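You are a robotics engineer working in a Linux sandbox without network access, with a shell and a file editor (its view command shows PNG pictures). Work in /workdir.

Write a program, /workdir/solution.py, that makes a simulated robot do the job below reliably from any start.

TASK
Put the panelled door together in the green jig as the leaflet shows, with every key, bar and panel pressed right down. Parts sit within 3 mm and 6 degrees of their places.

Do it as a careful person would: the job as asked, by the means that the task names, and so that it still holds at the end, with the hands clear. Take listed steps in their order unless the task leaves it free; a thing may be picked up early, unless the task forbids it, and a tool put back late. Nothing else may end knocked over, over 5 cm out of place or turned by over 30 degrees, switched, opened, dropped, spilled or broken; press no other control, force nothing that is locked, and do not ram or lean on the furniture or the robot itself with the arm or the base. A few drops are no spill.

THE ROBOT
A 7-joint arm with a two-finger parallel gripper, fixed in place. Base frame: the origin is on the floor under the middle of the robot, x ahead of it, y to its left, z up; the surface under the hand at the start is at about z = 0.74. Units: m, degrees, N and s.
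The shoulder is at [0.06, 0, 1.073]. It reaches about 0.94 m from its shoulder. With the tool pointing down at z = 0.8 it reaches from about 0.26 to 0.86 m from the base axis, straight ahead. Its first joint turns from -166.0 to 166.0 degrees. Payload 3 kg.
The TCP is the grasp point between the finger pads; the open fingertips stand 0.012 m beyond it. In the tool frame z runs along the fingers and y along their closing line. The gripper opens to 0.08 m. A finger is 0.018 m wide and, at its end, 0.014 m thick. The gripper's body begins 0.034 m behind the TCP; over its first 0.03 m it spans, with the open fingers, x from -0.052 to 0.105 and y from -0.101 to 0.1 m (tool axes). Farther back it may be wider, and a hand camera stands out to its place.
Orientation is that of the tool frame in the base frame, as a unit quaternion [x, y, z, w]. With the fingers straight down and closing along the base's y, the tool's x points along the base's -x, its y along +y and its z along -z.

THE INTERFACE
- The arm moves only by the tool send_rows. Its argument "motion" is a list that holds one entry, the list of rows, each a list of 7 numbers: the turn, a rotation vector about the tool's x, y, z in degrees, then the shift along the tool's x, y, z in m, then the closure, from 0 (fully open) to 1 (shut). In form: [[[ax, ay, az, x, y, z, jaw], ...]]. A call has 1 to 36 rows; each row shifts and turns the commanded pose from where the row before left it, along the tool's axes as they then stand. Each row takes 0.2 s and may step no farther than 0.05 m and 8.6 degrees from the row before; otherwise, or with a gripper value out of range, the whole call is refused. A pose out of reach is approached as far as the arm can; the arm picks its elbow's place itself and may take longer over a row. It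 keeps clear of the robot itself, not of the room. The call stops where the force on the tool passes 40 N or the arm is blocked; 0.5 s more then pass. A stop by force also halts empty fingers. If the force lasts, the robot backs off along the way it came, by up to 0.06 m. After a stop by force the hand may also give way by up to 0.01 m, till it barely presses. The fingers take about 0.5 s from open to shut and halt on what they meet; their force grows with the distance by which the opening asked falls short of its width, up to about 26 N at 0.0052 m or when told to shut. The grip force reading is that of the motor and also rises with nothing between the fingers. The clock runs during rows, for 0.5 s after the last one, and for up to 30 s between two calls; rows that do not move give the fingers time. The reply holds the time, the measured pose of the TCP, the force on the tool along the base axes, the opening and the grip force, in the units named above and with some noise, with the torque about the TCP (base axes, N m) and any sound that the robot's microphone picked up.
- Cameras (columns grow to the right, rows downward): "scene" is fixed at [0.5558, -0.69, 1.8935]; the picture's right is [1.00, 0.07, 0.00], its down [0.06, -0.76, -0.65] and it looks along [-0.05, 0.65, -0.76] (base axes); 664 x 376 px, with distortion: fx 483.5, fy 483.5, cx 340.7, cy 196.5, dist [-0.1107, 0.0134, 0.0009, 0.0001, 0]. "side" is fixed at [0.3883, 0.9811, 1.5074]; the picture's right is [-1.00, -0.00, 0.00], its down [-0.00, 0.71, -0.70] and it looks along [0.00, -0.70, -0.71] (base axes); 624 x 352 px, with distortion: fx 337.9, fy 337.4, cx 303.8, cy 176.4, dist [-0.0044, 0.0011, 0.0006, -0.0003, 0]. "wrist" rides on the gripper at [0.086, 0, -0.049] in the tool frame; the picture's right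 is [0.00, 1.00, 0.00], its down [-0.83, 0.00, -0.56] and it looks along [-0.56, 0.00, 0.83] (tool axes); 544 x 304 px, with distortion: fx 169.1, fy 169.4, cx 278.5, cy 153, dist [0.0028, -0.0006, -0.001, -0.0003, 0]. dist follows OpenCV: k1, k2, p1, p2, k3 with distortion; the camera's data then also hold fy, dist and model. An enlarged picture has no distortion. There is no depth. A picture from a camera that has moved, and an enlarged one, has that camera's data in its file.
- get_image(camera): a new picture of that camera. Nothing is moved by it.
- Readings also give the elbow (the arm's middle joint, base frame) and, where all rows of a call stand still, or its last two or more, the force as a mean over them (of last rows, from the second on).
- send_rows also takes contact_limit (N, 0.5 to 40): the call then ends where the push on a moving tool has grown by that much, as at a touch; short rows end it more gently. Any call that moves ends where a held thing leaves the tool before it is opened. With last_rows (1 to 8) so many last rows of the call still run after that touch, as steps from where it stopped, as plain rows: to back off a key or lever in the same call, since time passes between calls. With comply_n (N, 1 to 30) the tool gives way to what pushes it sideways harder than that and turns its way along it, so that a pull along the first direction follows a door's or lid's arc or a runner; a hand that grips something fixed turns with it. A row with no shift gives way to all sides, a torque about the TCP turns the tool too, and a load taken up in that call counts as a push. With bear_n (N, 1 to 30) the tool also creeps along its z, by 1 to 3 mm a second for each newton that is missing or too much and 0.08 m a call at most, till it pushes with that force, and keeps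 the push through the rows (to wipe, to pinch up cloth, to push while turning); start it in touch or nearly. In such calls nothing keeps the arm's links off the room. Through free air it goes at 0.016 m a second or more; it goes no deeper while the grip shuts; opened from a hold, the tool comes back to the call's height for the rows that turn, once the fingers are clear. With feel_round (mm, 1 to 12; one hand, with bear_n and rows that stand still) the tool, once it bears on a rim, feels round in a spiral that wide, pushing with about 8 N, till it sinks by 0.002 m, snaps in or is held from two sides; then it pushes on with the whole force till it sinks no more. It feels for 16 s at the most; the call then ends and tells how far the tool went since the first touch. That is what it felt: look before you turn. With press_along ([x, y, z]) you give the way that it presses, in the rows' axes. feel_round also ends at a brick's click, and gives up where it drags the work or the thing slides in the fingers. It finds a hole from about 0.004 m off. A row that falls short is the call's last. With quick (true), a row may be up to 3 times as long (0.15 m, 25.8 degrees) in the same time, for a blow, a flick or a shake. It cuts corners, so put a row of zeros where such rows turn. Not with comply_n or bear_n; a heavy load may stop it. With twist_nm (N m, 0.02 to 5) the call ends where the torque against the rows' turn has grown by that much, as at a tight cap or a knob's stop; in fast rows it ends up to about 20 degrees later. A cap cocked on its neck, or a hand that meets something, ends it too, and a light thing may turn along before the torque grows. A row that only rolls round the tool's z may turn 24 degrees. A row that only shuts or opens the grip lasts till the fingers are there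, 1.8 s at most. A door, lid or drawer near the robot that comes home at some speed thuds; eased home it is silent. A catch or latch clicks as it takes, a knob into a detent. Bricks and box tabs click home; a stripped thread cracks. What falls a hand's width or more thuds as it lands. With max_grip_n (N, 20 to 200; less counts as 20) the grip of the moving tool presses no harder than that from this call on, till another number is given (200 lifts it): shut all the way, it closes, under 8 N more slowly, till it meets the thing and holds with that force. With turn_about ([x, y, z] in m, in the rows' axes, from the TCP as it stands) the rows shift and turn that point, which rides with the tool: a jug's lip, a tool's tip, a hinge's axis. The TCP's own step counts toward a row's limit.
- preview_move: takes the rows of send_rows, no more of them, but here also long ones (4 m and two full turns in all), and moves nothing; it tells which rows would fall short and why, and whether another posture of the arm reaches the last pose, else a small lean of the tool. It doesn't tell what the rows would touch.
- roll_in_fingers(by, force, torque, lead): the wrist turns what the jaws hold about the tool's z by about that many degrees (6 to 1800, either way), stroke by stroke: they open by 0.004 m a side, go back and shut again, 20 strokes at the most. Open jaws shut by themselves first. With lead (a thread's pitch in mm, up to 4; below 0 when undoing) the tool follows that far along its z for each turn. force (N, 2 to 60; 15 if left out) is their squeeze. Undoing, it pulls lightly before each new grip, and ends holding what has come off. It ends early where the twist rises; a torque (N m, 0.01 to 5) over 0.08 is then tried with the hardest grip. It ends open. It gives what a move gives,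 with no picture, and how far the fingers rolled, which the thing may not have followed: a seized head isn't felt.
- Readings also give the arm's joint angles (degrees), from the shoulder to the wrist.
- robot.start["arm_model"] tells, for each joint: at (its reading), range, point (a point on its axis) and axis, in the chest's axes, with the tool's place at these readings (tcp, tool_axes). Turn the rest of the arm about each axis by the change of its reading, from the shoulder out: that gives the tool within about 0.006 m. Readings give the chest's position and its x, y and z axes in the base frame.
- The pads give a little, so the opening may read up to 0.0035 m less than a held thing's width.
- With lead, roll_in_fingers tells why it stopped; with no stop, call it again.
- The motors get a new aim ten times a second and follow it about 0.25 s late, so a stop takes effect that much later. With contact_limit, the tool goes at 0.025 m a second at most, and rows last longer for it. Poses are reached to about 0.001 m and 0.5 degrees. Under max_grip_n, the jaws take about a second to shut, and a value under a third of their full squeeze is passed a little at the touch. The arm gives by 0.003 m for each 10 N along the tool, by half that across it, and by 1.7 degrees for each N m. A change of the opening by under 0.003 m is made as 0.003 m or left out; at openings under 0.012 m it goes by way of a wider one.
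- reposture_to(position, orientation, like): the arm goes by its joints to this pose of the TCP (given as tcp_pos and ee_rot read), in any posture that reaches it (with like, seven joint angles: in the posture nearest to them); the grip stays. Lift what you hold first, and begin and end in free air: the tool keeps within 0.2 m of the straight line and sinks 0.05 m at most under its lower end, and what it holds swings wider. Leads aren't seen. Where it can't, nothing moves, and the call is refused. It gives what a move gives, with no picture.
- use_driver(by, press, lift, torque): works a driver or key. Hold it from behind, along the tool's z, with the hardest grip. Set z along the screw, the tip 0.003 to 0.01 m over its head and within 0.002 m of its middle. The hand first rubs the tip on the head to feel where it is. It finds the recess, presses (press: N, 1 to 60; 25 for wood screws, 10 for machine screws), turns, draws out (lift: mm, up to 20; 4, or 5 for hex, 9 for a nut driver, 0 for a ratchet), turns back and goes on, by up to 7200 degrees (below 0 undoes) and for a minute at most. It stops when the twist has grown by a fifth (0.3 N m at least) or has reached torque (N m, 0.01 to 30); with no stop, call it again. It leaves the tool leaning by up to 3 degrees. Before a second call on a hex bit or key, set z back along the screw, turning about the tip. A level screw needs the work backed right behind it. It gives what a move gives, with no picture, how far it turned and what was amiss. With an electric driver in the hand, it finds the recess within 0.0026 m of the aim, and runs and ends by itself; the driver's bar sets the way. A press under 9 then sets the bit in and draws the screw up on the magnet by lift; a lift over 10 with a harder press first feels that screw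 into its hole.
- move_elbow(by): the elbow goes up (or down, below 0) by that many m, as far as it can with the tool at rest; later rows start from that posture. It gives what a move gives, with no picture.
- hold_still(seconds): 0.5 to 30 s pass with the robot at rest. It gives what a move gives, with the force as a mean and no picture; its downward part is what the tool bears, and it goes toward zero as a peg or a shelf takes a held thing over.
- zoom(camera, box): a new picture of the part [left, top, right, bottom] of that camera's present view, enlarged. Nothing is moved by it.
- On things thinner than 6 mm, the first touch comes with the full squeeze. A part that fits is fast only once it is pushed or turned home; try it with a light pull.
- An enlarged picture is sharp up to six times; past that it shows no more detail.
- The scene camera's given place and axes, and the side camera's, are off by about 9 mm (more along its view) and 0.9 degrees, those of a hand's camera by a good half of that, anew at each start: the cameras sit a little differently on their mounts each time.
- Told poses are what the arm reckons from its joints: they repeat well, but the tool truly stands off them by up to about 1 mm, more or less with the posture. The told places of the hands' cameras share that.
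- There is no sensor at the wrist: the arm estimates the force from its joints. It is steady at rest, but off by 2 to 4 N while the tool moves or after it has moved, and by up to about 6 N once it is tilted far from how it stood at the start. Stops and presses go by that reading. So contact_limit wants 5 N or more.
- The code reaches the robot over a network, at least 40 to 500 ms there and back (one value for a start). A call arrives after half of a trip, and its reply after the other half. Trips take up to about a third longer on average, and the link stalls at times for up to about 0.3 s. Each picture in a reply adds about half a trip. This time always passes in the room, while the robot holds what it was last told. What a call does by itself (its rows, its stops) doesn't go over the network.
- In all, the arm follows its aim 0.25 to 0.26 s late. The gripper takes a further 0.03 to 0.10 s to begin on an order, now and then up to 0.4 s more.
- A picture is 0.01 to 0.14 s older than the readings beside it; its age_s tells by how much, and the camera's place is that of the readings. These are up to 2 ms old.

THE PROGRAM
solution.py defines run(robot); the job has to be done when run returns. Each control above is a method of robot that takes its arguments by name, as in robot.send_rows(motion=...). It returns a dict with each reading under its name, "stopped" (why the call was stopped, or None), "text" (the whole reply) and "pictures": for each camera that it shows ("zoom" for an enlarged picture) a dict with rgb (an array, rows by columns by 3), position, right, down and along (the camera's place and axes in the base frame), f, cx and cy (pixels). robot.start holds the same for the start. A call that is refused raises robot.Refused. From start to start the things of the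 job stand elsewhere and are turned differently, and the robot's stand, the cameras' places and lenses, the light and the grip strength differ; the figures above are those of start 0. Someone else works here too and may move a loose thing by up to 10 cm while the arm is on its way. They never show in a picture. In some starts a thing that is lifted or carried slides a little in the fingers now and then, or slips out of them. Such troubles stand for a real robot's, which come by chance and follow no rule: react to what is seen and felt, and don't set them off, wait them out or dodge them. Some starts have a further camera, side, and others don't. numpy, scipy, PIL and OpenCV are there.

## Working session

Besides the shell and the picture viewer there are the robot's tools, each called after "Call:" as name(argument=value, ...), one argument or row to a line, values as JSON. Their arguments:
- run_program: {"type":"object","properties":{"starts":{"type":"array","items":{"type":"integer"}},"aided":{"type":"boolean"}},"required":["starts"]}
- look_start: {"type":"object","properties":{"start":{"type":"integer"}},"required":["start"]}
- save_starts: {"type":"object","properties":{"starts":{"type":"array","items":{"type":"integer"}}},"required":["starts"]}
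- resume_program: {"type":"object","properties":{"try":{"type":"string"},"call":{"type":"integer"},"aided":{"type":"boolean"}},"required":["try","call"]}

Start 0 reads:
time: 0.0
tcp_pos: [0.1597, 0.3739, 1.0739]
ee_rot: [0.0, 1.0, 0.0, 0.0]
contact_force: [0.0, 0.0, 0.0]
torque: [0.0, 0.0, 0.0]
opening: 0.08
grasp_force: 0.0
joint angles: [73.6, -28.5, 1.4, 146.7, 0.7, 61.8, 74.4]
elbow: [0.0362, -0.0739, 1.39]
chest position: [-0.0001, -0.0001, 1.0728]
chest axes: [[1.0, 0.0002, 0.0], [-0.0002, 1.0, 0.0], [0.0, 0.0, 1.0]]
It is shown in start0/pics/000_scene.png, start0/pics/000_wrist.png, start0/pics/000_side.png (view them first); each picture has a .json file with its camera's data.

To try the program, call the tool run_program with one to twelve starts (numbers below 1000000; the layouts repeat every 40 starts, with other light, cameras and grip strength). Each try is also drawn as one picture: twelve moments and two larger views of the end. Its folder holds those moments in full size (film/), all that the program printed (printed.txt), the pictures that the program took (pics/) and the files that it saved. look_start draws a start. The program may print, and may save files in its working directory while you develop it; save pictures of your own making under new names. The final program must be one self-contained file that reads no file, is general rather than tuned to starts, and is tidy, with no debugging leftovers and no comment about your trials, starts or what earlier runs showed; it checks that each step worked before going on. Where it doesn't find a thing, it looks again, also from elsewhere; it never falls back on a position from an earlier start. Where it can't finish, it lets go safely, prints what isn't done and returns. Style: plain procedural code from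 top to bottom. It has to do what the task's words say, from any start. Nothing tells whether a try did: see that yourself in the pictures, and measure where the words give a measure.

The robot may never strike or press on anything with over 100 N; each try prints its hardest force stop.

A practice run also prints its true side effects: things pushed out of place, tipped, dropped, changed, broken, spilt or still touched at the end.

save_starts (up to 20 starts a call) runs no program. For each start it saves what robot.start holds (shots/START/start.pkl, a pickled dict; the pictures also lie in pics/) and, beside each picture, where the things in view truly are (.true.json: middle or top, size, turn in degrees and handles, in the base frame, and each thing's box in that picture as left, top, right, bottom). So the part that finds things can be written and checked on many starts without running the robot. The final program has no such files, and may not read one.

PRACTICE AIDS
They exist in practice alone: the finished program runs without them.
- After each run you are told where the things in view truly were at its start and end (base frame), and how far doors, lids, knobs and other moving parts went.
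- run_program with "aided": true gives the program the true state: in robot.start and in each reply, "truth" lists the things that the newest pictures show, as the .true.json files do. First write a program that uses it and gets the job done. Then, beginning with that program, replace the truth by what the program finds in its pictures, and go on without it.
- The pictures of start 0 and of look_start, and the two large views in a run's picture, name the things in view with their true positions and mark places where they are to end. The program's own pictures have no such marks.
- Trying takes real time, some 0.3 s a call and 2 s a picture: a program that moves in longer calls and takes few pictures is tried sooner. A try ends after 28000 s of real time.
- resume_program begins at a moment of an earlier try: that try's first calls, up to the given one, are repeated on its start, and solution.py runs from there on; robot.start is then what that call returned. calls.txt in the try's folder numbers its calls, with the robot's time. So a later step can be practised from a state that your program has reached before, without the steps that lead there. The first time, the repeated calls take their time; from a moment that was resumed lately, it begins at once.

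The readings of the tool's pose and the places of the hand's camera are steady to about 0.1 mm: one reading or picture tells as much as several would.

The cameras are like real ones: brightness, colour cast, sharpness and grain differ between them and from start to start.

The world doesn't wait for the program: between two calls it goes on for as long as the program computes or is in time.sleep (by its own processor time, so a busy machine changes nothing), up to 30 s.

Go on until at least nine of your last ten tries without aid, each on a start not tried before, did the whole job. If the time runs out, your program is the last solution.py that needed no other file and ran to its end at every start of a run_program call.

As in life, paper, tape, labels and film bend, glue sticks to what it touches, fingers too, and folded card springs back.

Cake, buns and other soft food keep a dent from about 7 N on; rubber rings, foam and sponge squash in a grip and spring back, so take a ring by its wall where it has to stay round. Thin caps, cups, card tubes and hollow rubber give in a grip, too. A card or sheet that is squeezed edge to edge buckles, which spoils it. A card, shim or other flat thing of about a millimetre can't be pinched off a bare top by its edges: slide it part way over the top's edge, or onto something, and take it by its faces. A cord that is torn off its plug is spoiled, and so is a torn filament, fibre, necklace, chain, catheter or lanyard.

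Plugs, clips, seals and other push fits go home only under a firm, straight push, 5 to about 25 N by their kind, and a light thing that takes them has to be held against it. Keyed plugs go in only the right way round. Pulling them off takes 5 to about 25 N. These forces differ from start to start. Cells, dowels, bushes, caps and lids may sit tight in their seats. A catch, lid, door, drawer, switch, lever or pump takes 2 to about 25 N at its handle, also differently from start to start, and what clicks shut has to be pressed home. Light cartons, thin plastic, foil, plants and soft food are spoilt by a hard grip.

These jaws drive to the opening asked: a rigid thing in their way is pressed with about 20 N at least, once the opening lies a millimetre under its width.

```bash
cd /workdir; ls -laR . | head -50; cat start0/pics/*.json; nproc; free -g; python3 -c "import cv2, scipy, numpy; print(cv2.__version__, scipy.__version__, numpy.__version__)"
```

```text
.:
total 16
drwxr-xr-x  4 agent agent 4096 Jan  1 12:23 .
drwxr-xr-x 22 root  root  4096 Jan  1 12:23 ..
drwxr-xr-x  2 agent agent 4096 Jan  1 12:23 pics
drwxr-xr-x  3 agent agent 4096 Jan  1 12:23 start0

./pics:
total 8
drwxr-xr-x 2 agent agent 4096 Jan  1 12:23 .
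drwxr-xr-x 4 agent agent 4096 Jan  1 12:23 ..

./start0:
total 12
drwxr-xr-x 3 agent agent 4096 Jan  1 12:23 .
drwxr-xr-x 4 agent agent 4096 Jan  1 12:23 ..
drwxr-xr-x 2 agent agent 4096 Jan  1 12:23 pics

./start0/pics:
total 1068
drwxr-xr-x 2 agent agent   4096 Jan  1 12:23 .
drwxr-xr-x 3 agent agent   4096 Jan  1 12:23 ..
-rw-r--r-- 1 agent agent    274 Jan  1  1970 000_scene.json
-rw-r--r-- 1 agent agent 433051 Jan  1  1970 000_scene.png
-rw-r--r-- 1 agent agent    275 Jan  1  1970 000_side.json
-rw-r--r-- 1 agent agent 392862 Jan  1  1970 000_side.png
-rw-r--r-- 1 agent agent    275 Jan  1  1970 000_wrist.json
-rw-r--r-- 1 agent agent 242516 Jan  1  1970 000_wrist.png
{"position": [0.5558, -0.69, 1.8935], "right": [0.9974, 0.0726, 0.0], "down": [0.0551, -0.7577, -0.6502], "along": [-0.0472, 0.6485, -0.7597], "f": 483.5, "cx": 340.7, "cy": 196.5, "fy": 483.5, "dist": [-0.1107, 0.0134, 0.0009, 0.0001, 0], "model": "radial", "age_s": 0.066}{"position": [0.3883, 0.9811, 1.5074], "right": [-1.0, -0.0003, 0.0], "down": [-0.0002, 0.7137, -0.7005], "along": [0.0002, -0.7005, -0.7137], "f": 337.9, "cx": 303.8, "cy": 176.4, "fy": 337.4, "dist": [-0.0044, 0.0011, 0.0006, -0.0003, 0], "model": "radial", "age_s": 0.086}{"position": [0.0728, 0.3743, 1.1231], "right": [-0.0003, 1.0, -0.0006], "down": [0.8278, 0.0006, 0.5609], "along": [0.5609, -0.0003, -0.8278], "f": 169.1, "cx": 278.5, "cy": 153.0, "fy": 169.4, "dist": [0.0028, -0.0006, -0.001, -0.0003, 0], "model": "radial", "age_s": 0.04}2
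               total        used        free      shared  buff/cache   available
Mem:               3           0           3           0           0           3
Swap:              0           0           0
4.12.0 1.16.1 2.3.5
```

View /workdir/start0/pics/000_scene.png

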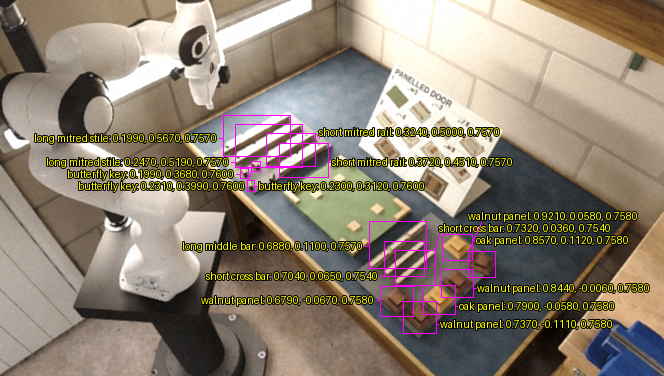

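View /workdir/start0/pics/000_wrist.png

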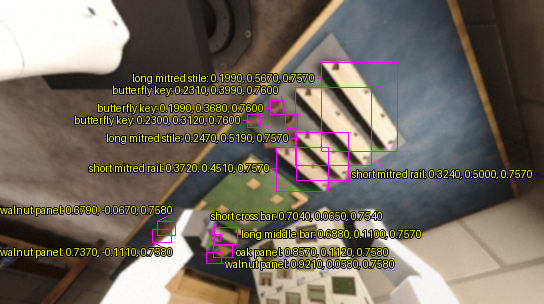

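View /workdir/start0/pics/000_side.png

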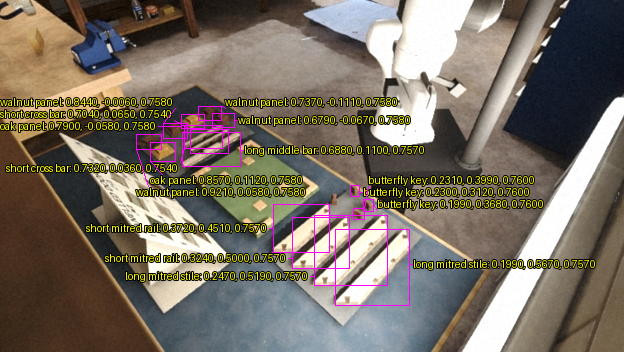

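Call:
save_starts(
  starts=[0,1,2,3,4,5,6,7,8,9,10,11,12,13,14,15,16,17,18,19],
)

```text
shots/0: start.pkl, pics/000_scene.true.json, pics/000_wrist.true.json, pics/000_side.true.json
shots/1: start.pkl, pics/000_scene.true.json, pics/000_wrist.true.json, pics/000_side.true.json
shots/2: start.pkl, pics/000_scene.true.json, pics/000_wrist.true.json, pics/000_side.true.json
shots/3: start.pkl, pics/000_scene.true.json, pics/000_wrist.true.json, pics/000_side.true.json
shots/4: start.pkl, pics/000_scene.true.json, pics/000_wrist.true.json, pics/000_side.true.json
shots/5: start.pkl, pics/000_scene.true.json, pics/000_wrist.true.json, pics/000_side.true.json
shots/6: start.pkl, pics/000_scene.true.json, pics/000_wrist.true.json, pics/000_side.true.json
shots/7: start.pkl, pics/000_scene.true.json, pics/000_wrist.true.json, pics/000_side.true.json
shots/8: start.pkl, pics/000_scene.true.json, pics/000_wrist.true.json, pics/000_side.true.json
shots/9: start.pkl, pics/000_scene.true.json, pics/000_wrist.true.json, pics/000_side.true.json
shots/10: start.pkl, pics/000_scene.true.json, pics/000_wrist.true.json, pics/000_side.true.json
shots/11: start.pkl, pics/000_scene.true.json, pics/000_wrist.true.json, pics/000_side.true.json
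shots/12: start.pkl, pics/000_scene.true.json, pics/000_wrist.true.json, pics/000_side.true.json
shots/13: start.pkl, pics/000_scene.true.json, pics/000_wrist.true.json, pics/000_side.true.json
shots/14: start.pkl, pics/000_scene.true.json, pics/000_wrist.true.json, pics/000_side.true.json
shots/15: start.pkl, pics/000_scene.true.json, pics/000_wrist.true.json, pics/000_side.true.json
shots/16: start.pkl, pics/000_scene.true.json, pics/000_wrist.true.json, pics/000_side.true.json
shots/17: start.pkl, pics/000_scene.true.json, pics/000_wrist.true.json, pics/000_side.true.json
shots/18: start.pkl, pics/000_scene.true.json, pics/000_wrist.true.json, pics/000_side.true.json
shots/19: start.pkl, pics/000_scene.true.json, pics/000_wrist.true.json, pics/000_side.true.json
```

Call:
look_start(
  start=1,
)

```text
time: 0.0
tcp_pos: [0.2479, -0.4662, 1.0259]
ee_rot: [0.001, 1.0, 0.0, 0.0]
contact_force: [0.0, 0.0, 0.0]
torque: [0.0, 0.0, 0.0]
opening: 0.0801
grasp_force: 0.0
joint angles: [-65.7, -4.7, -2.3, 131.1, -0.2, 53.5, -67.8]
elbow: [0.08, -0.053, 1.395]
chest position: [-0.0001, -0.0, 1.073]
chest axes: [[1.0, -0.0004, 0.0], [0.0004, 1.0, 0.0], [0.0, 0.0, 1.0]]
pictures: runs/002_start1/pics/000_scene.png, runs/002_start1/pics/000_wrist.png, runs/002_start1/pics/000_side.png
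```

```bash
cd /workdir; ls shots/0 shots/0/pics; cat shots/0/pics/000_scene.true.json; echo; python3 -c "
import pickle
d=pickle.load(open('shots/0/start.pkl','rb'))
for k,v in d.items():
    if k!='pictures': print(k, v)
for k,v in d['pictures'].items():
    print(k,{a:(b if a!='rgb' else b.shape) for a,b in v.items()})
"
```

```text
shots/0:
pics
start.pkl

shots/0/pics:
000_scene.json
000_scene.png
000_scene.true.json
000_side.json
000_side.png
000_side.true.json
000_wrist.json
000_wrist.png
000_wrist.true.json
{"time_s": 0.0, "things": [{"name": "long mitred stile", "centre": [0.199, 0.567, 0.757], "size": [0.282, 0.04, 0.018], "yaw": 45.0, "tilt": 0, "foot_top_z": [0.748, 0.766], "box": [223, 115, 290, 156]}, {"name": "short mitred rail", "centre": [0.324, 0.5, 0.757], "size": [0.208, 0.04, 0.018], "yaw": 45.0, "tilt": 0, "foot_top_z": [0.748, 0.766], "box": [266, 133, 315, 166]}, {"name": "short cross bar", "centre": [0.704, 0.065, 0.754], "size": [0.15, 0.012, 0.013], "yaw": 45.0, "tilt": 0, "foot_top_z": [0.748, 0.761], "box": [384, 241, 424, 276]}, {"name": "long mitred stile", "centre": [0.247, 0.519, 0.757], "size": [0.282, 0.04, 0.018], "yaw": 45.0, "tilt": 0, "foot_top_z": [0.748, 0.766], "box": [235, 124, 302, 167]}, {"name": "short mitred rail", "centre": [0.372, 0.451, 0.757], "size": [0.208, 0.04, 0.018], "yaw": 45.0, "tilt": 0, "foot_top_z": [0.748, 0.766], "box": [279, 143, 328, 177]}, {"name": "short cross bar", "centre": [0.732, 0.036, 0.754], "size": [0.15, 0.012, 0.013], "yaw": 45.0, "tilt": 0, "foot_top_z": [0.748, 0.761], "box": [395, 250, 435, 285]}, {"name": "long middle bar", "centre": [0.688, 0.11, 0.757], "size": [0.224, 0.02, 0.018], "yaw": 45.0, "tilt": 0, "foot_top_z": [0.748, 0.766], "box": [369, 221, 426, 268]}, {"name": "walnut panel",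 "centre": [0.737, -0.111, 0.758], "size": [0.061, 0.061, 0.02], "yaw": -45.0, "tilt": 0, "foot_top_z": [0.748, 0.768], "box": [403, 301, 436, 333]}, {"name": "walnut panel", "centre": [0.844, -0.006, 0.758], "size": [0.061, 0.061, 0.02], "yaw": -45.0, "tilt": 0, "foot_top_z": [0.748, 0.768], "box": [441, 269, 473, 297]}, {"name": "oak panel", "centre": [0.79, -0.058, 0.758], "size": [0.061, 0.061, 0.02], "yaw": -45.0, "tilt": 0, "foot_top_z": [0.748, 0.768], "box": [423, 285, 455, 314]}, {"name": "oak panel", "centre": [0.857, 0.112, 0.758], "size": [0.061, 0.061, 0.02], "yaw": -45.0, "tilt": 0, "foot_top_z": [0.748, 0.768], "box": [442, 234, 472, 260]}, {"name": "walnut panel", "centre": [0.921, 0.058, 0.758], "size": [0.061, 0.061, 0.02], "yaw": -116.0, "tilt": 0, "foot_top_z": [0.748, 0.768], "box": [468, 251, 495, 277]}, {"name": "walnut panel", "centre": [0.679, -0.067, 0.758], "size": [0.061, 0.061, 0.02], "yaw": -45.0, "tilt": 0, "foot_top_z": [0.748, 0.768], "box": [380, 286, 413, 316]}, {"name": "butterfly key", "centre": [0.199, 0.368, 0.76], "size": [0.024, 0.014, 0.025], "yaw": -55.0, "tilt": 0, "foot_top_z": [0.748, 0.773], "box": [240, 168, 248, 178]}, {"name": "butterfly key", "centre": [0.23, 0.312, 0.76], "size": [0.024, 0.014, 0.025], "yaw": -70.0, "tilt": 0, "foot_top_z": [0.748, 0.773], "box": [247, 180, 254, 191]}, {"name": "butterfly key", "centre": [0.231, 0.399, 0.76], "size": [0.024, 0.014, 0.025], "yaw": -39.0, "tilt": 0, "foot_top_z": [0.748, 0.773], "box": [251, 161, 260, 171]}]}
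stopped None
text time: 0.0
tcp_pos: [0.1597, 0.3739, 1.0739]
ee_rot: [0.0, 1.0, 0.0, 0.0]
contact_force: [0.0, 0.0, 0.0]
torque: [0.0, 0.0, 0.0]
opening: 0.08
grasp_force: 0.0
joint angles: [73.6, -28.5, 1.4, 146.7, 0.7, 61.8, 74.4]
elbow: [0.0362, -0.0739, 1.39]
chest position: [-0.0001, -0.0001, 1.0728]
chest axes: [[1.0, 0.0002, 0.0], [-0.0002, 1.0, 0.0], [0.0, 0.0, 1.0]]
time 0.0
tcp_pos [0.1597, 0.3739, 1.0739]
ee_rot [0.0, 1.0, 0.0, 0.0]
contact_force [0.0, 0.0, 0.0]
torque [0.0, 0.0, 0.0]
opening 0.08
grasp_force 0.0
joint angles [73.6, -28.5, 1.4, 146.7, 0.7, 61.8, 74.4]
elbow [0.0362, -0.0739, 1.39]
chest position [-0.0001, -0.0001, 1.0728]
chest axes [[1.0, 0.0002, 0.0], [-0.0002, 1.0, 0.0], [0.0, 0.0, 1.0]]
arm_model {'at': [73.61, -28.48, 1.36, 146.74, 0.74, 61.76, 74.44], 'range': [[-164.0, 164.0], [-99.0, 99.0], [-164.0, 164.0], [6.0, 174.0], [-164.0, 164.0], [-33.0, 179.0], [-209.0, 119.0]], 'point': [[0.06, 0.0, 0.0], [0.06, 0.0, 0.0], [0.0175, -0.1446, 0.2778], [0.0361, -0.0745, 0.3171], [0.1361, 0.2893, 0.2079], [0.1361, 0.2893, 0.2079], [0.1597, 0.374, 0.1009]], 'axis': [[0.0, 0.0, 1.0], [-0.9594, 0.2822, 0.0], [-0.1345, -0.4575, 0.879], [-0.965, 0.2621, -0.0113], [0.236, 0.8486, -0.4735], [-0.9634, 0.268, 0.0001], [-0.0002, -0.0005, -1.0]], 'slides': [False, False, False, False, False, False, False], 'tcp': [0.1597, 0.374, 0.0009], 'tool_axes': [[-1.0, -0.0003, 0.0002], [-0.0003, 1.0, -0.0005], [-0.0002, -0.0005, -1.0]]}
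scene {'position': array([ 0.5558, -0.69  ,  1.8935]), 'right': array([0.9974, 0.0726, 0.    ]), 'down': array([ 0.0551, -0.7577, -0.6502]), 'along': array([-0.0472,  0.6485, -0.7597]), 'f': 483.5, 'cx': 340.7, 'cy': 196.5, 'fy': 483.5, 'dist': array([-1.107e-01,  1.340e-02,  9.000e-04,  1.000e-04,  0.000e+00]), 'model': 'radial', 'age_s': 0.066, 'rgb': (376, 664, 3)}
wrist {'position': array([0.0728, 0.3743, 1.1231]), 'right': array([-3.e-04,  1.e+00, -6.e-04]), 'down': array([8.278e-01, 6.000e-04, 5.609e-01]), 'along': array([ 5.609e-01, -3.000e-04, -8.278e-01]), 'f': 169.1, 'cx': 278.5, 'cy': 153.0, 'fy': 169.4, 'dist': array([ 0.0028, -0.0006, -0.001 , -0.0003,  0.    ]), 'model': 'radial', 'age_s': 0.04, 'rgb': (304, 544, 3)}
side {'position': array([0.3883, 0.9811, 1.5074]), 'right': array([-1.e+00, -3.e-04,  0.e+00]), 'down': array([-2.000e-04,  7.137e-01, -7.005e-01]), 'along': array([ 2.000e-04, -7.005e-01, -7.137e-01]), 'f': 337.9, 'cx': 303.8, 'cy': 176.4, 'fy': 337.4, 'dist': array([-0.0044,  0.0011,  0.0006, -0.0003,  0.    ]), 'model': 'radial', 'age_s': 0.086, 'rgb': (352, 624, 3)}
```

View /workdir/runs/002_start1/pics/000_scene.png

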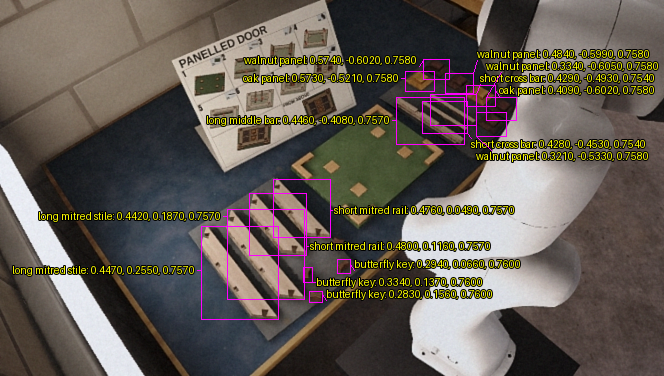

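Call:
save_starts(
  starts=[20,21,22,23,24,25,26,27,28,29,30,31,32,33,34,35,36,37,38,39],
)

```text
shots/20: start.pkl, pics/000_scene.true.json, pics/000_wrist.true.json, pics/000_side.true.json
shots/21: start.pkl, pics/000_scene.true.json, pics/000_wrist.true.json, pics/000_side.true.json
shots/22: start.pkl, pics/000_scene.true.json, pics/000_wrist.true.json, pics/000_side.true.json
shots/23: start.pkl, pics/000_scene.true.json, pics/000_wrist.true.json, pics/000_side.true.json
shots/24: start.pkl, pics/000_scene.true.json, pics/000_wrist.true.json, pics/000_side.true.json
shots/25: start.pkl, pics/000_scene.true.json, pics/000_wrist.true.json, pics/000_side.true.json
shots/26: start.pkl, pics/000_scene.true.json, pics/000_wrist.true.json, pics/000_side.true.json
shots/27: start.pkl, pics/000_scene.true.json, pics/000_wrist.true.json, pics/000_side.true.json
shots/28: start.pkl, pics/000_scene.true.json, pics/000_wrist.true.json, pics/000_side.true.json
shots/29: start.pkl, pics/000_scene.true.json, pics/000_wrist.true.json, pics/000_side.true.json
shots/30: start.pkl, pics/000_scene.true.json, pics/000_wrist.true.json, pics/000_side.true.json
shots/31: start.pkl, pics/000_scene.true.json, pics/000_wrist.true.json, pics/000_side.true.json
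shots/32: start.pkl, pics/000_scene.true.json, pics/000_wrist.true.json, pics/000_side.true.json
shots/33: start.pkl, pics/000_scene.true.json, pics/000_wrist.true.json, pics/000_side.true.json
shots/34: start.pkl, pics/000_scene.true.json, pics/000_wrist.true.json, pics/000_side.true.json
shots/35: start.pkl, pics/000_scene.true.json, pics/000_wrist.true.json, pics/000_side.true.json
shots/36: start.pkl, pics/000_scene.true.json, pics/000_wrist.true.json, pics/000_side.true.json
shots/37: start.pkl, pics/000_scene.true.json, pics/000_wrist.true.json, pics/000_side.true.json
shots/38: start.pkl, pics/000_scene.true.json, pics/000_wrist.true.json, pics/000_side.true.json
shots/39: start.pkl, pics/000_scene.true.json, pics/000_wrist.true.json, pics/000_side.true.json
```

```bash
cd /workdir; cat > solution.py <<'E'
import cv2, numpy as np
def run(robot):
    def z(name, cam, box):
        r = robot.zoom(camera=cam, box=box)
        p = r['pictures']['zoom']
        print(name, {k:(v if k!='rgb' else v.shape) for k,v in p.items()}, r['text'])
        cv2.imwrite(name+'.png', p['rgb'][...,::-1])
    z('leaf','scene',[165,0,360,175])
    z('leaf1','scene',[170,30,280,110])
    z('leaf2','scene',[250,0,360,80])
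    z('leaf3','scene',[190,90,300,175])
    z('leaf4','scene',[255,55,365,135])
    z('jig','scene',[285,100,450,230])
    z('stiles','scene',[190,170,360,345])
    z('bars','scene',[385,50,525,150])
    z('keys','scene',[280,245,370,310])
E
python3 - <<'E'
import json,glob,pickle
for s in range(40):
    T={}
    for f in glob.glob(f'shots/{s}/pics/*.true.json'):
        for t in json.load(open(f))['things']:
            T[(t['name'],tuple(t['centre']))]=t
    d=pickle.load(open(f'shots/{s}/start.pkl','rb'))
    from collections import Counter
    print(s, d['tcp_pos'], list(d['pictures']), dict(Counter((k[0],tuple(t['size'])) for k,t in T.items())))
E
```

```text
0 [0.1597, 0.3739, 1.0739] ['scene', 'wrist', 'side'] {('long mitred stile', (0.282, 0.04, 0.018)): 2, ('short mitred rail', (0.208, 0.04, 0.018)): 2, ('short cross bar', (0.15, 0.012, 0.013)): 2, ('long middle bar', (0.224, 0.02, 0.018)): 1, ('walnut panel', (0.061, 0.061, 0.02)): 4, ('oak panel', (0.061, 0.061, 0.02)): 2, ('butterfly key', (0.024, 0.014, 0.025)): 3}
1 [0.2479, -0.4662, 1.0259] ['scene', 'wrist', 'side'] {('long mitred stile', (0.282, 0.04, 0.018)): 2, ('short mitred rail', (0.208, 0.04, 0.018)): 2, ('short cross bar', (0.15, 0.012, 0.013)): 2, ('long middle bar', (0.224, 0.02, 0.018)): 1, ('walnut panel', (0.061, 0.061, 0.02)): 4, ('oak panel', (0.061, 0.061, 0.02)): 2, ('butterfly key', (0.024, 0.014, 0.025)): 3}
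2 [0.4048, 0.0049, 1.0214] ['scene', 'wrist', 'side'] {('long mitred stile', (0.282, 0.04, 0.018)): 2, ('short mitred rail', (0.208, 0.04, 0.018)): 2, ('short cross bar', (0.15, 0.012, 0.013)): 2, ('long middle bar', (0.224, 0.02, 0.018)): 1, ('walnut panel', (0.061, 0.061, 0.02)): 4, ('oak panel', (0.061, 0.061, 0.02)): 2, ('butterfly key', (0.024, 0.014, 0.025)): 3}
3 [0.1879, 0.3942, 1.077] ['scene', 'wrist', 'side'] {('long mitred stile', (0.282, 0.04, 0.018)): 2, ('short mitred rail', (0.208, 0.04, 0.018)): 2, ('short cross bar', (0.15, 0.012, 0.013)): 2, ('long middle bar', (0.224, 0.02, 0.018)): 1, ('walnut panel', (0.061, 0.061, 0.02)): 4, ('oak panel', (0.061, 0.061, 0.02)): 2, ('butterfly key', (0.024, 0.014, 0.025)): 3}
4 [0.3775, -0.0138, 1.0697] ['scene', 'wrist', 'side'] {('long mitred stile', (0.282, 0.04, 0.018)): 2, ('short mitred rail', (0.208, 0.04, 0.018)): 2, ('short cross bar', (0.15, 0.012, 0.013)): 2, ('long middle bar', (0.224, 0.02, 0.018)): 1, ('walnut panel', (0.061, 0.061, 0.02)): 4, ('oak panel', (0.061, 0.061, 0.02)): 2, ('butterfly key', (0.024, 0.014, 0.025)): 3}
5 [0.3638, 0.3207, 1.0653] ['scene', 'wrist', 'side'] {('long mitred stile', (0.282, 0.04, 0.018)): 2, ('short mitred rail', (0.208, 0.04, 0.018)): 2, ('short cross bar', (0.15, 0.012, 0.013)): 2, ('long middle bar', (0.224, 0.02, 0.018)): 1, ('walnut panel', (0.061, 0.061, 0.02)): 4, ('oak panel', (0.061, 0.061, 0.02)): 2, ('butterfly key', (0.024, 0.014, 0.025)): 3}
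6 [0.4682, 0.1264, 1.02] ['scene', 'wrist', 'side'] {('long mitred stile', (0.282, 0.04, 0.018)): 2, ('short mitred rail', (0.208, 0.04, 0.018)): 2, ('short cross bar', (0.15, 0.012, 0.013)): 2, ('long middle bar', (0.224, 0.02, 0.018)): 1, ('walnut panel', (0.061, 0.061, 0.02)): 4, ('oak panel', (0.061, 0.061, 0.02)): 2, ('butterfly key', (0.024, 0.014, 0.025)): 3}
7 [0.3208, -0.3639, 0.9943] ['scene', 'wrist', 'side'] {('long mitred stile', (0.282, 0.04, 0.018)): 2, ('short mitred rail', (0.208, 0.04, 0.018)): 2, ('short cross bar', (0.15, 0.012, 0.013)): 2, ('long middle bar', (0.224, 0.02, 0.018)): 1, ('walnut panel', (0.061, 0.061, 0.02)): 4, ('oak panel', (0.061, 0.061, 0.02)): 2, ('butterfly key', (0.024, 0.014, 0.025)): 3}
8 [0.4584, 0.2793, 1.03] ['scene', 'wrist', 'side'] {('long mitred stile', (0.282, 0.04, 0.018)): 2, ('short mitred rail', (0.208, 0.04, 0.018)): 2, ('short cross bar', (0.15, 0.012, 0.013)): 2, ('long middle bar', (0.224, 0.02, 0.018)): 1, ('walnut panel', (0.061, 0.061, 0.02)): 4, ('oak panel', (0.061, 0.061, 0.02)): 2, ('butterfly key', (0.024, 0.014, 0.025)): 3}
9 [0.4084, 0.2978, 0.9948] ['scene', 'wrist', 'side'] {('long mitred stile', (0.282, 0.04, 0.018)): 2, ('short mitred rail', (0.208, 0.04, 0.018)): 2, ('short cross bar', (0.15, 0.012, 0.013)): 2, ('long middle bar', (0.224, 0.02, 0.018)): 1, ('walnut panel', (0.061, 0.061, 0.02)): 4, ('oak panel', (0.061, 0.061, 0.02)): 2, ('butterfly key', (0.024, 0.014, 0.025)): 3}
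10 [0.3938, 0.284, 1.0559] ['scene', 'wrist', 'side'] {('long mitred stile', (0.282, 0.04, 0.018)): 2, ('short mitred rail', (0.208, 0.04, 0.018)): 2, ('short cross bar', (0.15, 0.012, 0.013)): 2, ('long middle bar', (0.224, 0.02, 0.018)): 1, ('walnut panel', (0.061, 0.061, 0.02)): 4, ('oak panel', (0.061, 0.061, 0.02)): 2, ('butterfly key', (0.024, 0.014, 0.025)): 3}
11 [0.4689, -0.0544, 1.0497] ['scene', 'wrist', 'side'] {('long mitred stile', (0.282, 0.04, 0.018)): 2, ('short mitred rail', (0.208, 0.04, 0.018)): 2, ('short cross bar', (0.15, 0.012, 0.013)): 2, ('long middle bar', (0.224, 0.02, 0.018)): 1, ('walnut panel', (0.061, 0.061, 0.02)): 4, ('oak panel', (0.061, 0.061, 0.02)): 2, ('butterfly key', (0.024, 0.014, 0.025)): 3}
12 [0.4359, -0.1138, 1.0607] ['scene', 'wrist', 'side'] {('long mitred stile', (0.282, 0.04, 0.018)): 2, ('short mitred rail', (0.208, 0.04, 0.018)): 2, ('short cross bar', (0.15, 0.012, 0.013)): 2, ('long middle bar', (0.224, 0.02, 0.018)): 1, ('walnut panel', (0.061, 0.061, 0.02)): 4, ('oak panel', (0.061, 0.061, 0.02)): 2, ('butterfly key', (0.024, 0.014, 0.025)): 3}
13 [0.3711, 0.3121, 1.0556] ['scene', 'wrist', 'side'] {('long mitred stile', (0.282, 0.04, 0.018)): 2, ('short mitred rail', (0.208, 0.04, 0.018)): 2, ('short cross bar', (0.15, 0.012, 0.013)): 2, ('long middle bar', (0.224, 0.02, 0.018)): 1, ('walnut panel', (0.061, 0.061, 0.02)): 4, ('oak panel', (0.061, 0.061, 0.02)): 2, ('butterfly key', (0.024, 0.014, 0.025)): 3}
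14 [0.3946, -0.2, 1.0139] ['scene', 'wrist', 'side'] {('long mitred stile', (0.282, 0.04, 0.018)): 2, ('short mitred rail', (0.208, 0.04, 0.018)): 2, ('short cross bar', (0.15, 0.012, 0.013)): 2, ('long middle bar', (0.224, 0.02, 0.018)): 1, ('walnut panel', (0.061, 0.061, 0.02)): 4, ('oak panel', (0.061, 0.061, 0.02)): 2, ('butterfly key', (0.024, 0.014, 0.025)): 3}
15 [0.2385, 0.4102, 1.0038] ['scene', 'wrist', 'side'] {('long mitred stile', (0.282, 0.04, 0.018)): 2, ('short mitred rail', (0.208, 0.04, 0.018)): 2, ('short cross bar', (0.15, 0.012, 0.013)): 2, ('long middle bar', (0.224, 0.02, 0.018)): 1, ('walnut panel', (0.061, 0.061, 0.02)): 4, ('oak panel', (0.061, 0.061, 0.02)): 2, ('butterfly key', (0.024, 0.014, 0.025)): 3}
16 [0.422, 0.1617, 1.0566] ['scene', 'wrist', 'side'] {('long mitred stile', (0.282, 0.04, 0.018)): 2, ('short mitred rail', (0.208, 0.04, 0.018)): 2, ('short cross bar', (0.15, 0.012, 0.013)): 2, ('long middle bar', (0.224, 0.02, 0.018)): 1, ('walnut panel', (0.061, 0.061, 0.02)): 4, ('oak panel', (0.061, 0.061, 0.02)): 2, ('butterfly key', (0.024, 0.014, 0.025)): 3}
17 [0.4683, 0.1102, 1.0164] ['scene', 'wrist', 'side'] {('long mitred stile', (0.282, 0.04, 0.018)): 2, ('short mitred rail', (0.208, 0.04, 0.018)): 2, ('short cross bar', (0.15, 0.012, 0.013)): 2, ('long middle bar', (0.224, 0.02, 0.018)): 1, ('walnut panel', (0.061, 0.061, 0.02)): 4, ('oak panel', (0.061, 0.061, 0.02)): 2, ('butterfly key', (0.024, 0.014, 0.025)): 3}
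18 [0.4783, 0.2, 1.0016] ['scene', 'wrist', 'side'] {('long mitred stile', (0.282, 0.04, 0.018)): 2, ('short mitred rail', (0.208, 0.04, 0.018)): 2, ('short cross bar', (0.15, 0.012, 0.013)): 2, ('long middle bar', (0.224, 0.02, 0.018)): 1, ('walnut panel', (0.061, 0.061, 0.02)): 4, ('oak panel', (0.061, 0.061, 0.02)): 2, ('butterfly key', (0.024, 0.014, 0.025)): 3}
19 [0.4176, 0.2471, 1.0685] ['scene', 'wrist', 'side'] {('long mitred stile', (0.282, 0.04, 0.018)): 2, ('short mitred rail', (0.208, 0.04, 0.018)): 2, ('short cross bar', (0.15, 0.012, 0.013)): 2, ('long middle bar', (0.224, 0.02, 0.018)): 1, ('walnut panel', (0.061, 0.061, 0.02)): 4, ('oak panel', (0.061, 0.061, 0.02)): 2, ('butterfly key', (0.024, 0.014, 0.025)): 3}
20 [0.4552, -0.169, 1.0014] ['scene', 'wrist', 'side'] {('long mitred stile', (0.282, 0.04, 0.018)): 2, ('short mitred rail', (0.208, 0.04, 0.018)): 2, ('short cross bar', (0.15, 0.012, 0.013)): 2, ('long middle bar', (0.224, 0.02, 0.018)): 1, ('walnut panel', (0.061, 0.061, 0.02)): 4, ('oak panel', (0.061, 0.061, 0.02)): 2, ('butterfly key', (0.024, 0.014, 0.025)): 3}
21 [0.477, 0.1745, 1.0098] ['scene', 'wrist', 'side'] {('long mitred stile', (0.282, 0.04, 0.018)): 2, ('short mitred rail', (0.208, 0.04, 0.018)): 2, ('short cross bar', (0.15, 0.012, 0.013)): 2, ('long middle bar', (0.224, 0.02, 0.018)): 1, ('walnut panel', (0.061, 0.061, 0.02)): 4, ('oak panel', (0.061, 0.061, 0.02)): 2, ('butterfly key', (0.024, 0.014, 0.025)): 3}
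22 [0.4712, 0.1153, 1.0379] ['scene', 'wrist', 'side'] {('long mitred stile', (0.282, 0.04, 0.018)): 2, ('short mitred rail', (0.208, 0.04, 0.018)): 2, ('short cross bar', (0.15, 0.012, 0.013)): 2, ('long middle bar', (0.224, 0.02, 0.018)): 1, ('walnut panel', (0.061, 0.061, 0.02)): 4, ('oak panel', (0.061, 0.061, 0.02)): 2, ('butterfly key', (0.024, 0.014, 0.025)): 3}
23 [0.477, 0.0895, 1.0372] ['scene', 'wrist', 'side'] {('long mitred stile', (0.282, 0.04, 0.018)): 2, ('short mitred rail', (0.208, 0.04, 0.018)): 2, ('short cross bar', (0.15, 0.012, 0.013)): 2, ('long middle bar', (0.224, 0.02, 0.018)): 1, ('walnut panel', (0.061, 0.061, 0.02)): 4, ('oak panel', (0.061, 0.061, 0.02)): 2, ('butterfly key', (0.024, 0.014, 0.025)): 3}
24 [0.2468, 0.3978, 1.0808] ['scene', 'wrist', 'side'] {('long mitred stile', (0.282, 0.04, 0.018)): 2, ('short mitred rail', (0.208, 0.04, 0.018)): 2, ('short cross bar', (0.15, 0.012, 0.013)): 2, ('long middle bar', (0.224, 0.02, 0.018)): 1, ('walnut panel', (0.061, 0.061, 0.02)): 4, ('oak panel', (0.061, 0.061, 0.02)): 2, ('butterfly key', (0.024, 0.014, 0.025)): 3}
25 [0.2364, 0.3079, 1.0354] ['scene', 'wrist', 'side'] {('long mitred stile', (0.282, 0.04, 0.018)): 2, ('short mitred rail', (0.208, 0.04, 0.018)): 2, ('short cross bar', (0.15, 0.012, 0.013)): 2, ('long middle bar', (0.224, 0.02, 0.018)): 1, ('walnut panel', (0.061, 0.061, 0.02)): 4, ('oak panel', (0.061, 0.061, 0.02)): 2, ('butterfly key', (0.024, 0.014, 0.025)): 3}
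26 [0.118, 0.3923, 0.9881] ['scene', 'wrist', 'side'] {('long mitred stile', (0.282, 0.04, 0.018)): 2, ('short mitred rail', (0.208, 0.04, 0.018)): 2, ('short cross bar', (0.15, 0.012, 0.013)): 2, ('long middle bar', (0.224, 0.02, 0.018)): 1, ('walnut panel', (0.061, 0.061, 0.02)): 4, ('oak panel', (0.061, 0.061, 0.02)): 2, ('butterfly key', (0.024, 0.014, 0.025)): 3}
27 [0.2303, 0.3444, 1.0704] ['scene', 'wrist', 'side'] {('long mitred stile', (0.282, 0.04, 0.018)): 2, ('short mitred rail', (0.208, 0.04, 0.018)): 2, ('short cross bar', (0.15, 0.012, 0.013)): 2, ('long middle bar', (0.224, 0.02, 0.018)): 1, ('walnut panel', (0.061, 0.061, 0.02)): 4, ('oak panel', (0.061, 0.061, 0.02)): 2, ('butterfly key', (0.024, 0.014, 0.025)): 3}
28 [0.3946, 0.3254, 0.9975] ['scene', 'wrist', 'side'] {('long mitred stile', (0.282, 0.04, 0.018)): 2, ('short mitred rail', (0.208, 0.04, 0.018)): 2, ('short cross bar', (0.15, 0.012, 0.013)): 2, ('long middle bar', (0.224, 0.02, 0.018)): 1, ('walnut panel', (0.061, 0.061, 0.02)): 4, ('oak panel', (0.061, 0.061, 0.02)): 2, ('butterfly key', (0.024, 0.014, 0.025)): 3}
29 [0.4485, 0.1641, 1.0685] ['scene', 'wrist', 'side'] {('long mitred stile', (0.282, 0.04, 0.018)): 2, ('short mitred rail', (0.208, 0.04, 0.018)): 2, ('short cross bar', (0.15, 0.012, 0.013)): 2, ('long middle bar', (0.224, 0.02, 0.018)): 1, ('walnut panel', (0.061, 0.061, 0.02)): 4, ('oak panel', (0.061, 0.061, 0.02)): 2, ('butterfly key', (0.024, 0.014, 0.025)): 3}
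30 [0.2753, 0.3591, 0.9954] ['scene', 'wrist', 'side'] {('long mitred stile', (0.282, 0.04, 0.018)): 2, ('short mitred rail', (0.208, 0.04, 0.018)): 2, ('short cross bar', (0.15, 0.012, 0.013)): 2, ('long middle bar', (0.224, 0.02, 0.018)): 1, ('walnut panel', (0.061, 0.061, 0.02)): 4, ('oak panel', (0.061, 0.061, 0.02)): 2, ('butterfly key', (0.024, 0.014, 0.025)): 3}
31 [0.2793, 0.3328, 0.985] ['scene', 'wrist', 'side'] {('long mitred stile', (0.282, 0.04, 0.018)): 2, ('short mitred rail', (0.208, 0.04, 0.018)): 2, ('short cross bar', (0.15, 0.012, 0.013)): 2, ('long middle bar', (0.224, 0.02, 0.018)): 1, ('walnut panel', (0.061, 0.061, 0.02)): 4, ('oak panel', (0.061, 0.061, 0.02)): 2, ('butterfly key', (0.024, 0.014, 0.025)): 3}
32 [0.2993, -0.3572, 0.9891] ['scene', 'wrist', 'side'] {('long mitred stile', (0.282, 0.04, 0.018)): 2, ('short mitred rail', (0.208, 0.04, 0.018)): 2, ('short cross bar', (0.15, 0.012, 0.013)): 2, ('long middle bar', (0.224, 0.02, 0.018)): 1, ('walnut panel', (0.061, 0.061, 0.02)): 4, ('oak panel', (0.061, 0.061, 0.02)): 2, ('butterfly key', (0.024, 0.014, 0.025)): 3}
33 [0.3437, 0.4421, 1.0519] ['scene', 'wrist', 'side'] {('long mitred stile', (0.282, 0.04, 0.018)): 2, ('short mitred rail', (0.208, 0.04, 0.018)): 2, ('short cross bar', (0.15, 0.012, 0.013)): 2, ('long middle bar', (0.224, 0.02, 0.018)): 1, ('walnut panel', (0.061, 0.061, 0.02)): 4, ('oak panel', (0.061, 0.061, 0.02)): 2, ('butterfly key', (0.024, 0.014, 0.025)): 3}
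34 [0.3044, -0.2893, 1.087] ['scene', 'wrist', 'side'] {('long mitred stile', (0.282, 0.04, 0.018)): 2, ('short mitred rail', (0.208, 0.04, 0.018)): 2, ('short cross bar', (0.15, 0.012, 0.013)): 2, ('long middle bar', (0.224, 0.02, 0.018)): 1, ('walnut panel', (0.061, 0.061, 0.02)): 4, ('oak panel', (0.061, 0.061, 0.02)): 2, ('butterfly key', (0.024, 0.014, 0.025)): 3}
35 [0.3769, 0.306, 1.0576] ['scene', 'wrist', 'side'] {('long mitred stile', (0.282, 0.04, 0.018)): 2, ('short mitred rail', (0.208, 0.04, 0.018)): 2, ('short cross bar', (0.15, 0.012, 0.013)): 2, ('long middle bar', (0.224, 0.02, 0.018)): 1, ('walnut panel', (0.061, 0.061, 0.02)): 4, ('oak panel', (0.061, 0.061, 0.02)): 2, ('butterfly key', (0.024, 0.014, 0.025)): 3}
36 [0.3624, -0.323, 1.0516] ['scene', 'wrist', 'side'] {('long mitred stile', (0.282, 0.04, 0.018)): 2, ('short mitred rail', (0.208, 0.04, 0.018)): 2, ('short cross bar', (0.15, 0.012, 0.013)): 2, ('long middle bar', (0.224, 0.02, 0.018)): 1, ('walnut panel', (0.061, 0.061, 0.02)): 4, ('oak panel', (0.061, 0.061, 0.02)): 2, ('butterfly key', (0.024, 0.014, 0.025)): 3}
37 [0.1608, 0.4115, 0.9969] ['scene', 'wrist', 'side'] {('long mitred stile', (0.282, 0.04, 0.018)): 2, ('short mitred rail', (0.208, 0.04, 0.018)): 2, ('short cross bar', (0.15, 0.012, 0.013)): 2, ('long middle bar', (0.224, 0.02, 0.018)): 1, ('walnut panel', (0.061, 0.061, 0.02)): 4, ('oak panel', (0.061, 0.061, 0.02)): 2, ('butterfly key', (0.024, 0.014, 0.025)): 3}
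38 [0.2335, 0.4633, 1.0684] ['scene', 'wrist', 'side'] {('long mitred stile', (0.282, 0.04, 0.018)): 2, ('short mitred rail', (0.208, 0.04, 0.018)): 2, ('short cross bar', (0.15, 0.012, 0.013)): 2, ('long middle bar', (0.224, 0.02, 0.018)): 1, ('walnut panel', (0.061, 0.061, 0.02)): 4, ('oak panel', (0.061, 0.061, 0.02)): 2, ('butterfly key', (0.024, 0.014, 0.025)): 3}
39 [0.1873, 0.3323, 1.0583] ['scene', 'wrist', 'side'] {('long mitred stile', (0.282, 0.04, 0.018)): 2, ('short mitred rail', (0.208, 0.04, 0.018)): 2, ('short cross bar', (0.15, 0.012, 0.013)): 2, ('long middle bar', (0.224, 0.02, 0.018)): 1, ('walnut panel', (0.061, 0.061, 0.02)): 4, ('oak panel', (0.061, 0.061, 0.02)): 2, ('butterfly key', (0.024, 0.014, 0.025)): 3}
```

Call:
run_program(
  starts=[1],
)

```text
start 1: the program ran to its end; ended at 4 s after 9 calls; force stops 0; side effects: none; picture: runs/004_start1/film.png
truly, at the start (base frame, m): long mitred stile middle [0.447, 0.255, 0.757], turned -4.0 degrees; short mitred rail middle [0.48, 0.116, 0.757], turned -4.0 degrees; short cross bar middle [0.428, -0.453, 0.754], turned 2.0 degrees; long mitred stile middle [0.442, 0.187, 0.757], turned -4.0 degrees; short mitred rail middle [0.476, 0.049, 0.757], turned -4.0 degrees; short cross bar middle [0.429, -0.493, 0.754], turned 2.0 degrees; long middle bar middle [0.446, -0.408, 0.757], turned 2.0 degrees; walnut panel middle [0.334, -0.605, 0.758], turned -88.0 degrees; walnut panel middle [0.484, -0.599, 0.758], turned -88.0 degrees; oak panel middle [0.409, -0.602, 0.758], turned -88.0 degrees; oak panel middle [0.573, -0.521, 0.758], turned -88.0 degrees; walnut panel middle [0.574, -0.602, 0.758], turned -170.0 degrees; walnut panel middle [0.321, -0.533,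 0.758], turned -88.0 degrees; butterfly key middle [0.283, 0.156, 0.76], turned 39.0 degrees; butterfly key middle [0.294, 0.066, 0.76], turned -96.0 degrees; butterfly key middle [0.334, 0.137, 0.76], turned -53.0 degrees
truly, at the end (base frame, m): long mitred stile middle [0.447, 0.255, 0.757], turned -4.0 degrees; short mitred rail middle [0.48, 0.116, 0.757], turned -4.0 degrees; short cross bar middle [0.428, -0.453, 0.754], turned 2.0 degrees; long mitred stile middle [0.442, 0.187, 0.757], turned -4.0 degrees; short mitred rail middle [0.476, 0.049, 0.757], turned -4.0 degrees; short cross bar middle [0.429, -0.493, 0.754], turned 2.0 degrees; long middle bar middle [0.446, -0.408, 0.757], turned 2.0 degrees; walnut panel middle [0.334, -0.605, 0.758], turned -88.0 degrees; walnut panel middle [0.484, -0.599, 0.758], turned -88.0 degrees; oak panel middle [0.409, -0.602, 0.758], turned -88.0 degrees; oak panel middle [0.573, -0.521, 0.758], turned -88.0 degrees; walnut panel middle [0.574, -0.602, 0.758], turned -170.0 degrees; walnut panel middle [0.321, -0.533, 0.758], turned -88.0 degrees; butterfly key middle [0.283, 0.156, 0.76], turned 39.0 degrees; butterfly key middle [0.294, 0.066, 0.76], turned -96.0 degrees; butterfly key middle [0.334, 0.137, 0.76], turned -53.0 degrees
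 has an f, cx and cy of its own
leaf1 {'position': array([0.0022, 0.3531, 1.6406]), 'right': array([-0.6897, -0.7241,  0.    ]), 'down': array([-0.5985,  0.5701, -0.5628]), 'along': array([ 0.4075, -0.3882, -0.8266]), 'f': 1933.0, 'cx': 856.2, 'cy': 760.6, 'age_s': 0.084, 'rgb': (377, 664, 3)} 4.41 times; it has an f, cx and cy of its own
leaf2 {'position': array([0.0022, 0.3531, 1.6406]), 'right': array([-0.6897, -0.7241,  0.    ]), 'down': array([-0.5985,  0.5701, -0.5628]), 'along': array([ 0.4075, -0.3882, -0.8266]), 'f': 1945.7, 'cx': 495.1, 'cy': 897.8, 'age_s': 0.079, 'rgb': (377, 664, 3)} 4.44 times; it has an f, cx and cy of its own
leaf3 {'position': array([0.0022, 0.3531, 1.6406]), 'right': array([-0.6897, -0.7241,  0.    ]), 'down': array([-0.5985,  0.5701, -0.5628]), 'along': array([ 0.4075, -0.3882, -0.8266]), 'f': 1893.9, 'cx': 752.1, 'cy': 469.6, 'age_s': 0.074, 'rgb': (377, 664, 3)} 4.32 times; it has an f, cx and cy of its own
leaf4 {'position': array([0.0022, 0.3531, 1.6406]), 'right': array([-0.6897, -0.7241,  0.    ]), 'down': array([-0.5985,  0.5701, -0.5628]), 'along': array([ 0.4075, -0.3882, -0.8266]), 'f': 2009.4, 'cx': 475.2, 'cy': 659.4, 'age_s': 0.103, 'rgb': (377, 664, 3)} 4.58 times; it has an f, cx and cy of its own
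jig {'position': array([0.0022, 0.3531, 1.6406]), 'right': array([-0.6897, -0.7241,  0.    ]), 'down': array([-0.5985,  0.5701, -0.5628]), 'along': array([ 0.4075, -0.3882, -0.8266]), 'f': 1256.4, 'cx': 253.8, 'cy': 280.1, 'age_s': 0.089, 'rgb': (377, 664, 3)} 2.86 times; it has an f, cx and cy of its own
stiles {'position': array([0.0022, 0.3531, 1.6406]), 'right': array([-0.6897, -0.7241,  0.    ]), 'down': array([-0.5985,  0.5701, -0.5628]), 'along': array([ 0.4075, -0.3882, -0.8266]), 'f': 921.9, 'cx': 473.9, 'cy': 56.5, 'age_s': 0.074, 'rgb': (377, 664, 3)} 2.10 times; it has an f, cx and cy of its own
bars {'position': array([0.0022, 0.3531, 1.6406]), 'right': array([-0.6897, -0.7241,  0.    ]), 'down': array([-0.5985,  0.5701, -0.5628]), 'along': array([ 0.4075, -0.3882, -0.8266]), 'f': 1571.3, 'cx': -89.2, 'cy': 543.5, 'age_s': 0.093, 'rgb': (377, 664, 3)} 3.58 times; it has an f, cx and cy of its own
keys {'position': array([0.0022, 0.3531, 1.6406]), 'right': array([-0.6897, -0.7241,  0.    ]), 'down': array([-0.5985,  0.5701, -0.5628]), 'along': array([ 0.4075, -0.3882, -0.8266]), 'f': 2504.0, 'cx': 422.5, 'cy': -277.2, 'age_s': 0.072, 'rgb': (377, 664, 3)} 5.71 times; it has an f, cx and cy of its own
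```

```bash
cd /workdir; ls -R runs/004_start1; cat runs/004_start1/calls.txt; head -c 600 runs/004_start1/printed.txt
```

```text
runs/004_start1:
bars.png
calls.txt
film
film.png
jig.png
keys.png
leaf.png
leaf1.png
leaf2.png
leaf3.png
leaf4.png
pics
printed.txt
solution.py
stiles.png

runs/004_start1/film:
00_0s.png
01_0s.png
02_0s.png
03_0s.png
04_0s.png
05_0s.png
06_4s.png
07_4s.png
08_4s.png
09_4s.png
10_4s.png
11_4s.png

runs/004_start1/pics:
000_scene.json
000_scene.png
000_side.json
000_side.png
000_wrist.json
000_wrist.png
001_zoom.json
001_zoom.png
002_zoom.json
002_zoom.png
003_zoom.json
003_zoom.png
004_zoom.json
004_zoom.png
005_zoom.json
005_zoom.png
006_zoom.json
006_zoom.png
007_zoom.json
007_zoom.png
008_zoom.json
008_zoom.png
009_zoom.json
009_zoom.png
1 0.2 s zoom
2 0.7 s zoom
3 1.1 s zoom
4 1.6 s zoom
5 2.0 s zoom
6 2.5 s zoom
7 2.9 s zoom
8 3.4 s zoom
9 3.9 s zoom
leaf {'position': array([0.0022, 0.3531, 1.6406]), 'right': array([-0.6897, -0.7241,  0.    ]), 'down': array([-0.5985,  0.5701, -0.5628]), 'along': array([ 0.4075, -0.3882, -0.8266]), 'f': 898.7, 'cx': 499.6, 'cy': 420.7, 'age_s': 0.101, 'rgb': (377, 664, 3)} 2.05 times; it has an f, cx and cy of its own
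leaf1 {'position': array([0.0022, 0.3531, 1.6406]), 'right': array([-0.6897, -0.7241,  0.    ]), 'down': array([-0.5985,  0.5701, -0.5628]), 'along': array([ 0.4075, -0.3882, -0.8266]), 'f': 1933.0, 'cx': 856.2, 'cy': 760.6, 'age_s': 0.084, 'rgb': (377, 664, 3)} 4.41 times; it has an f, cx an
```

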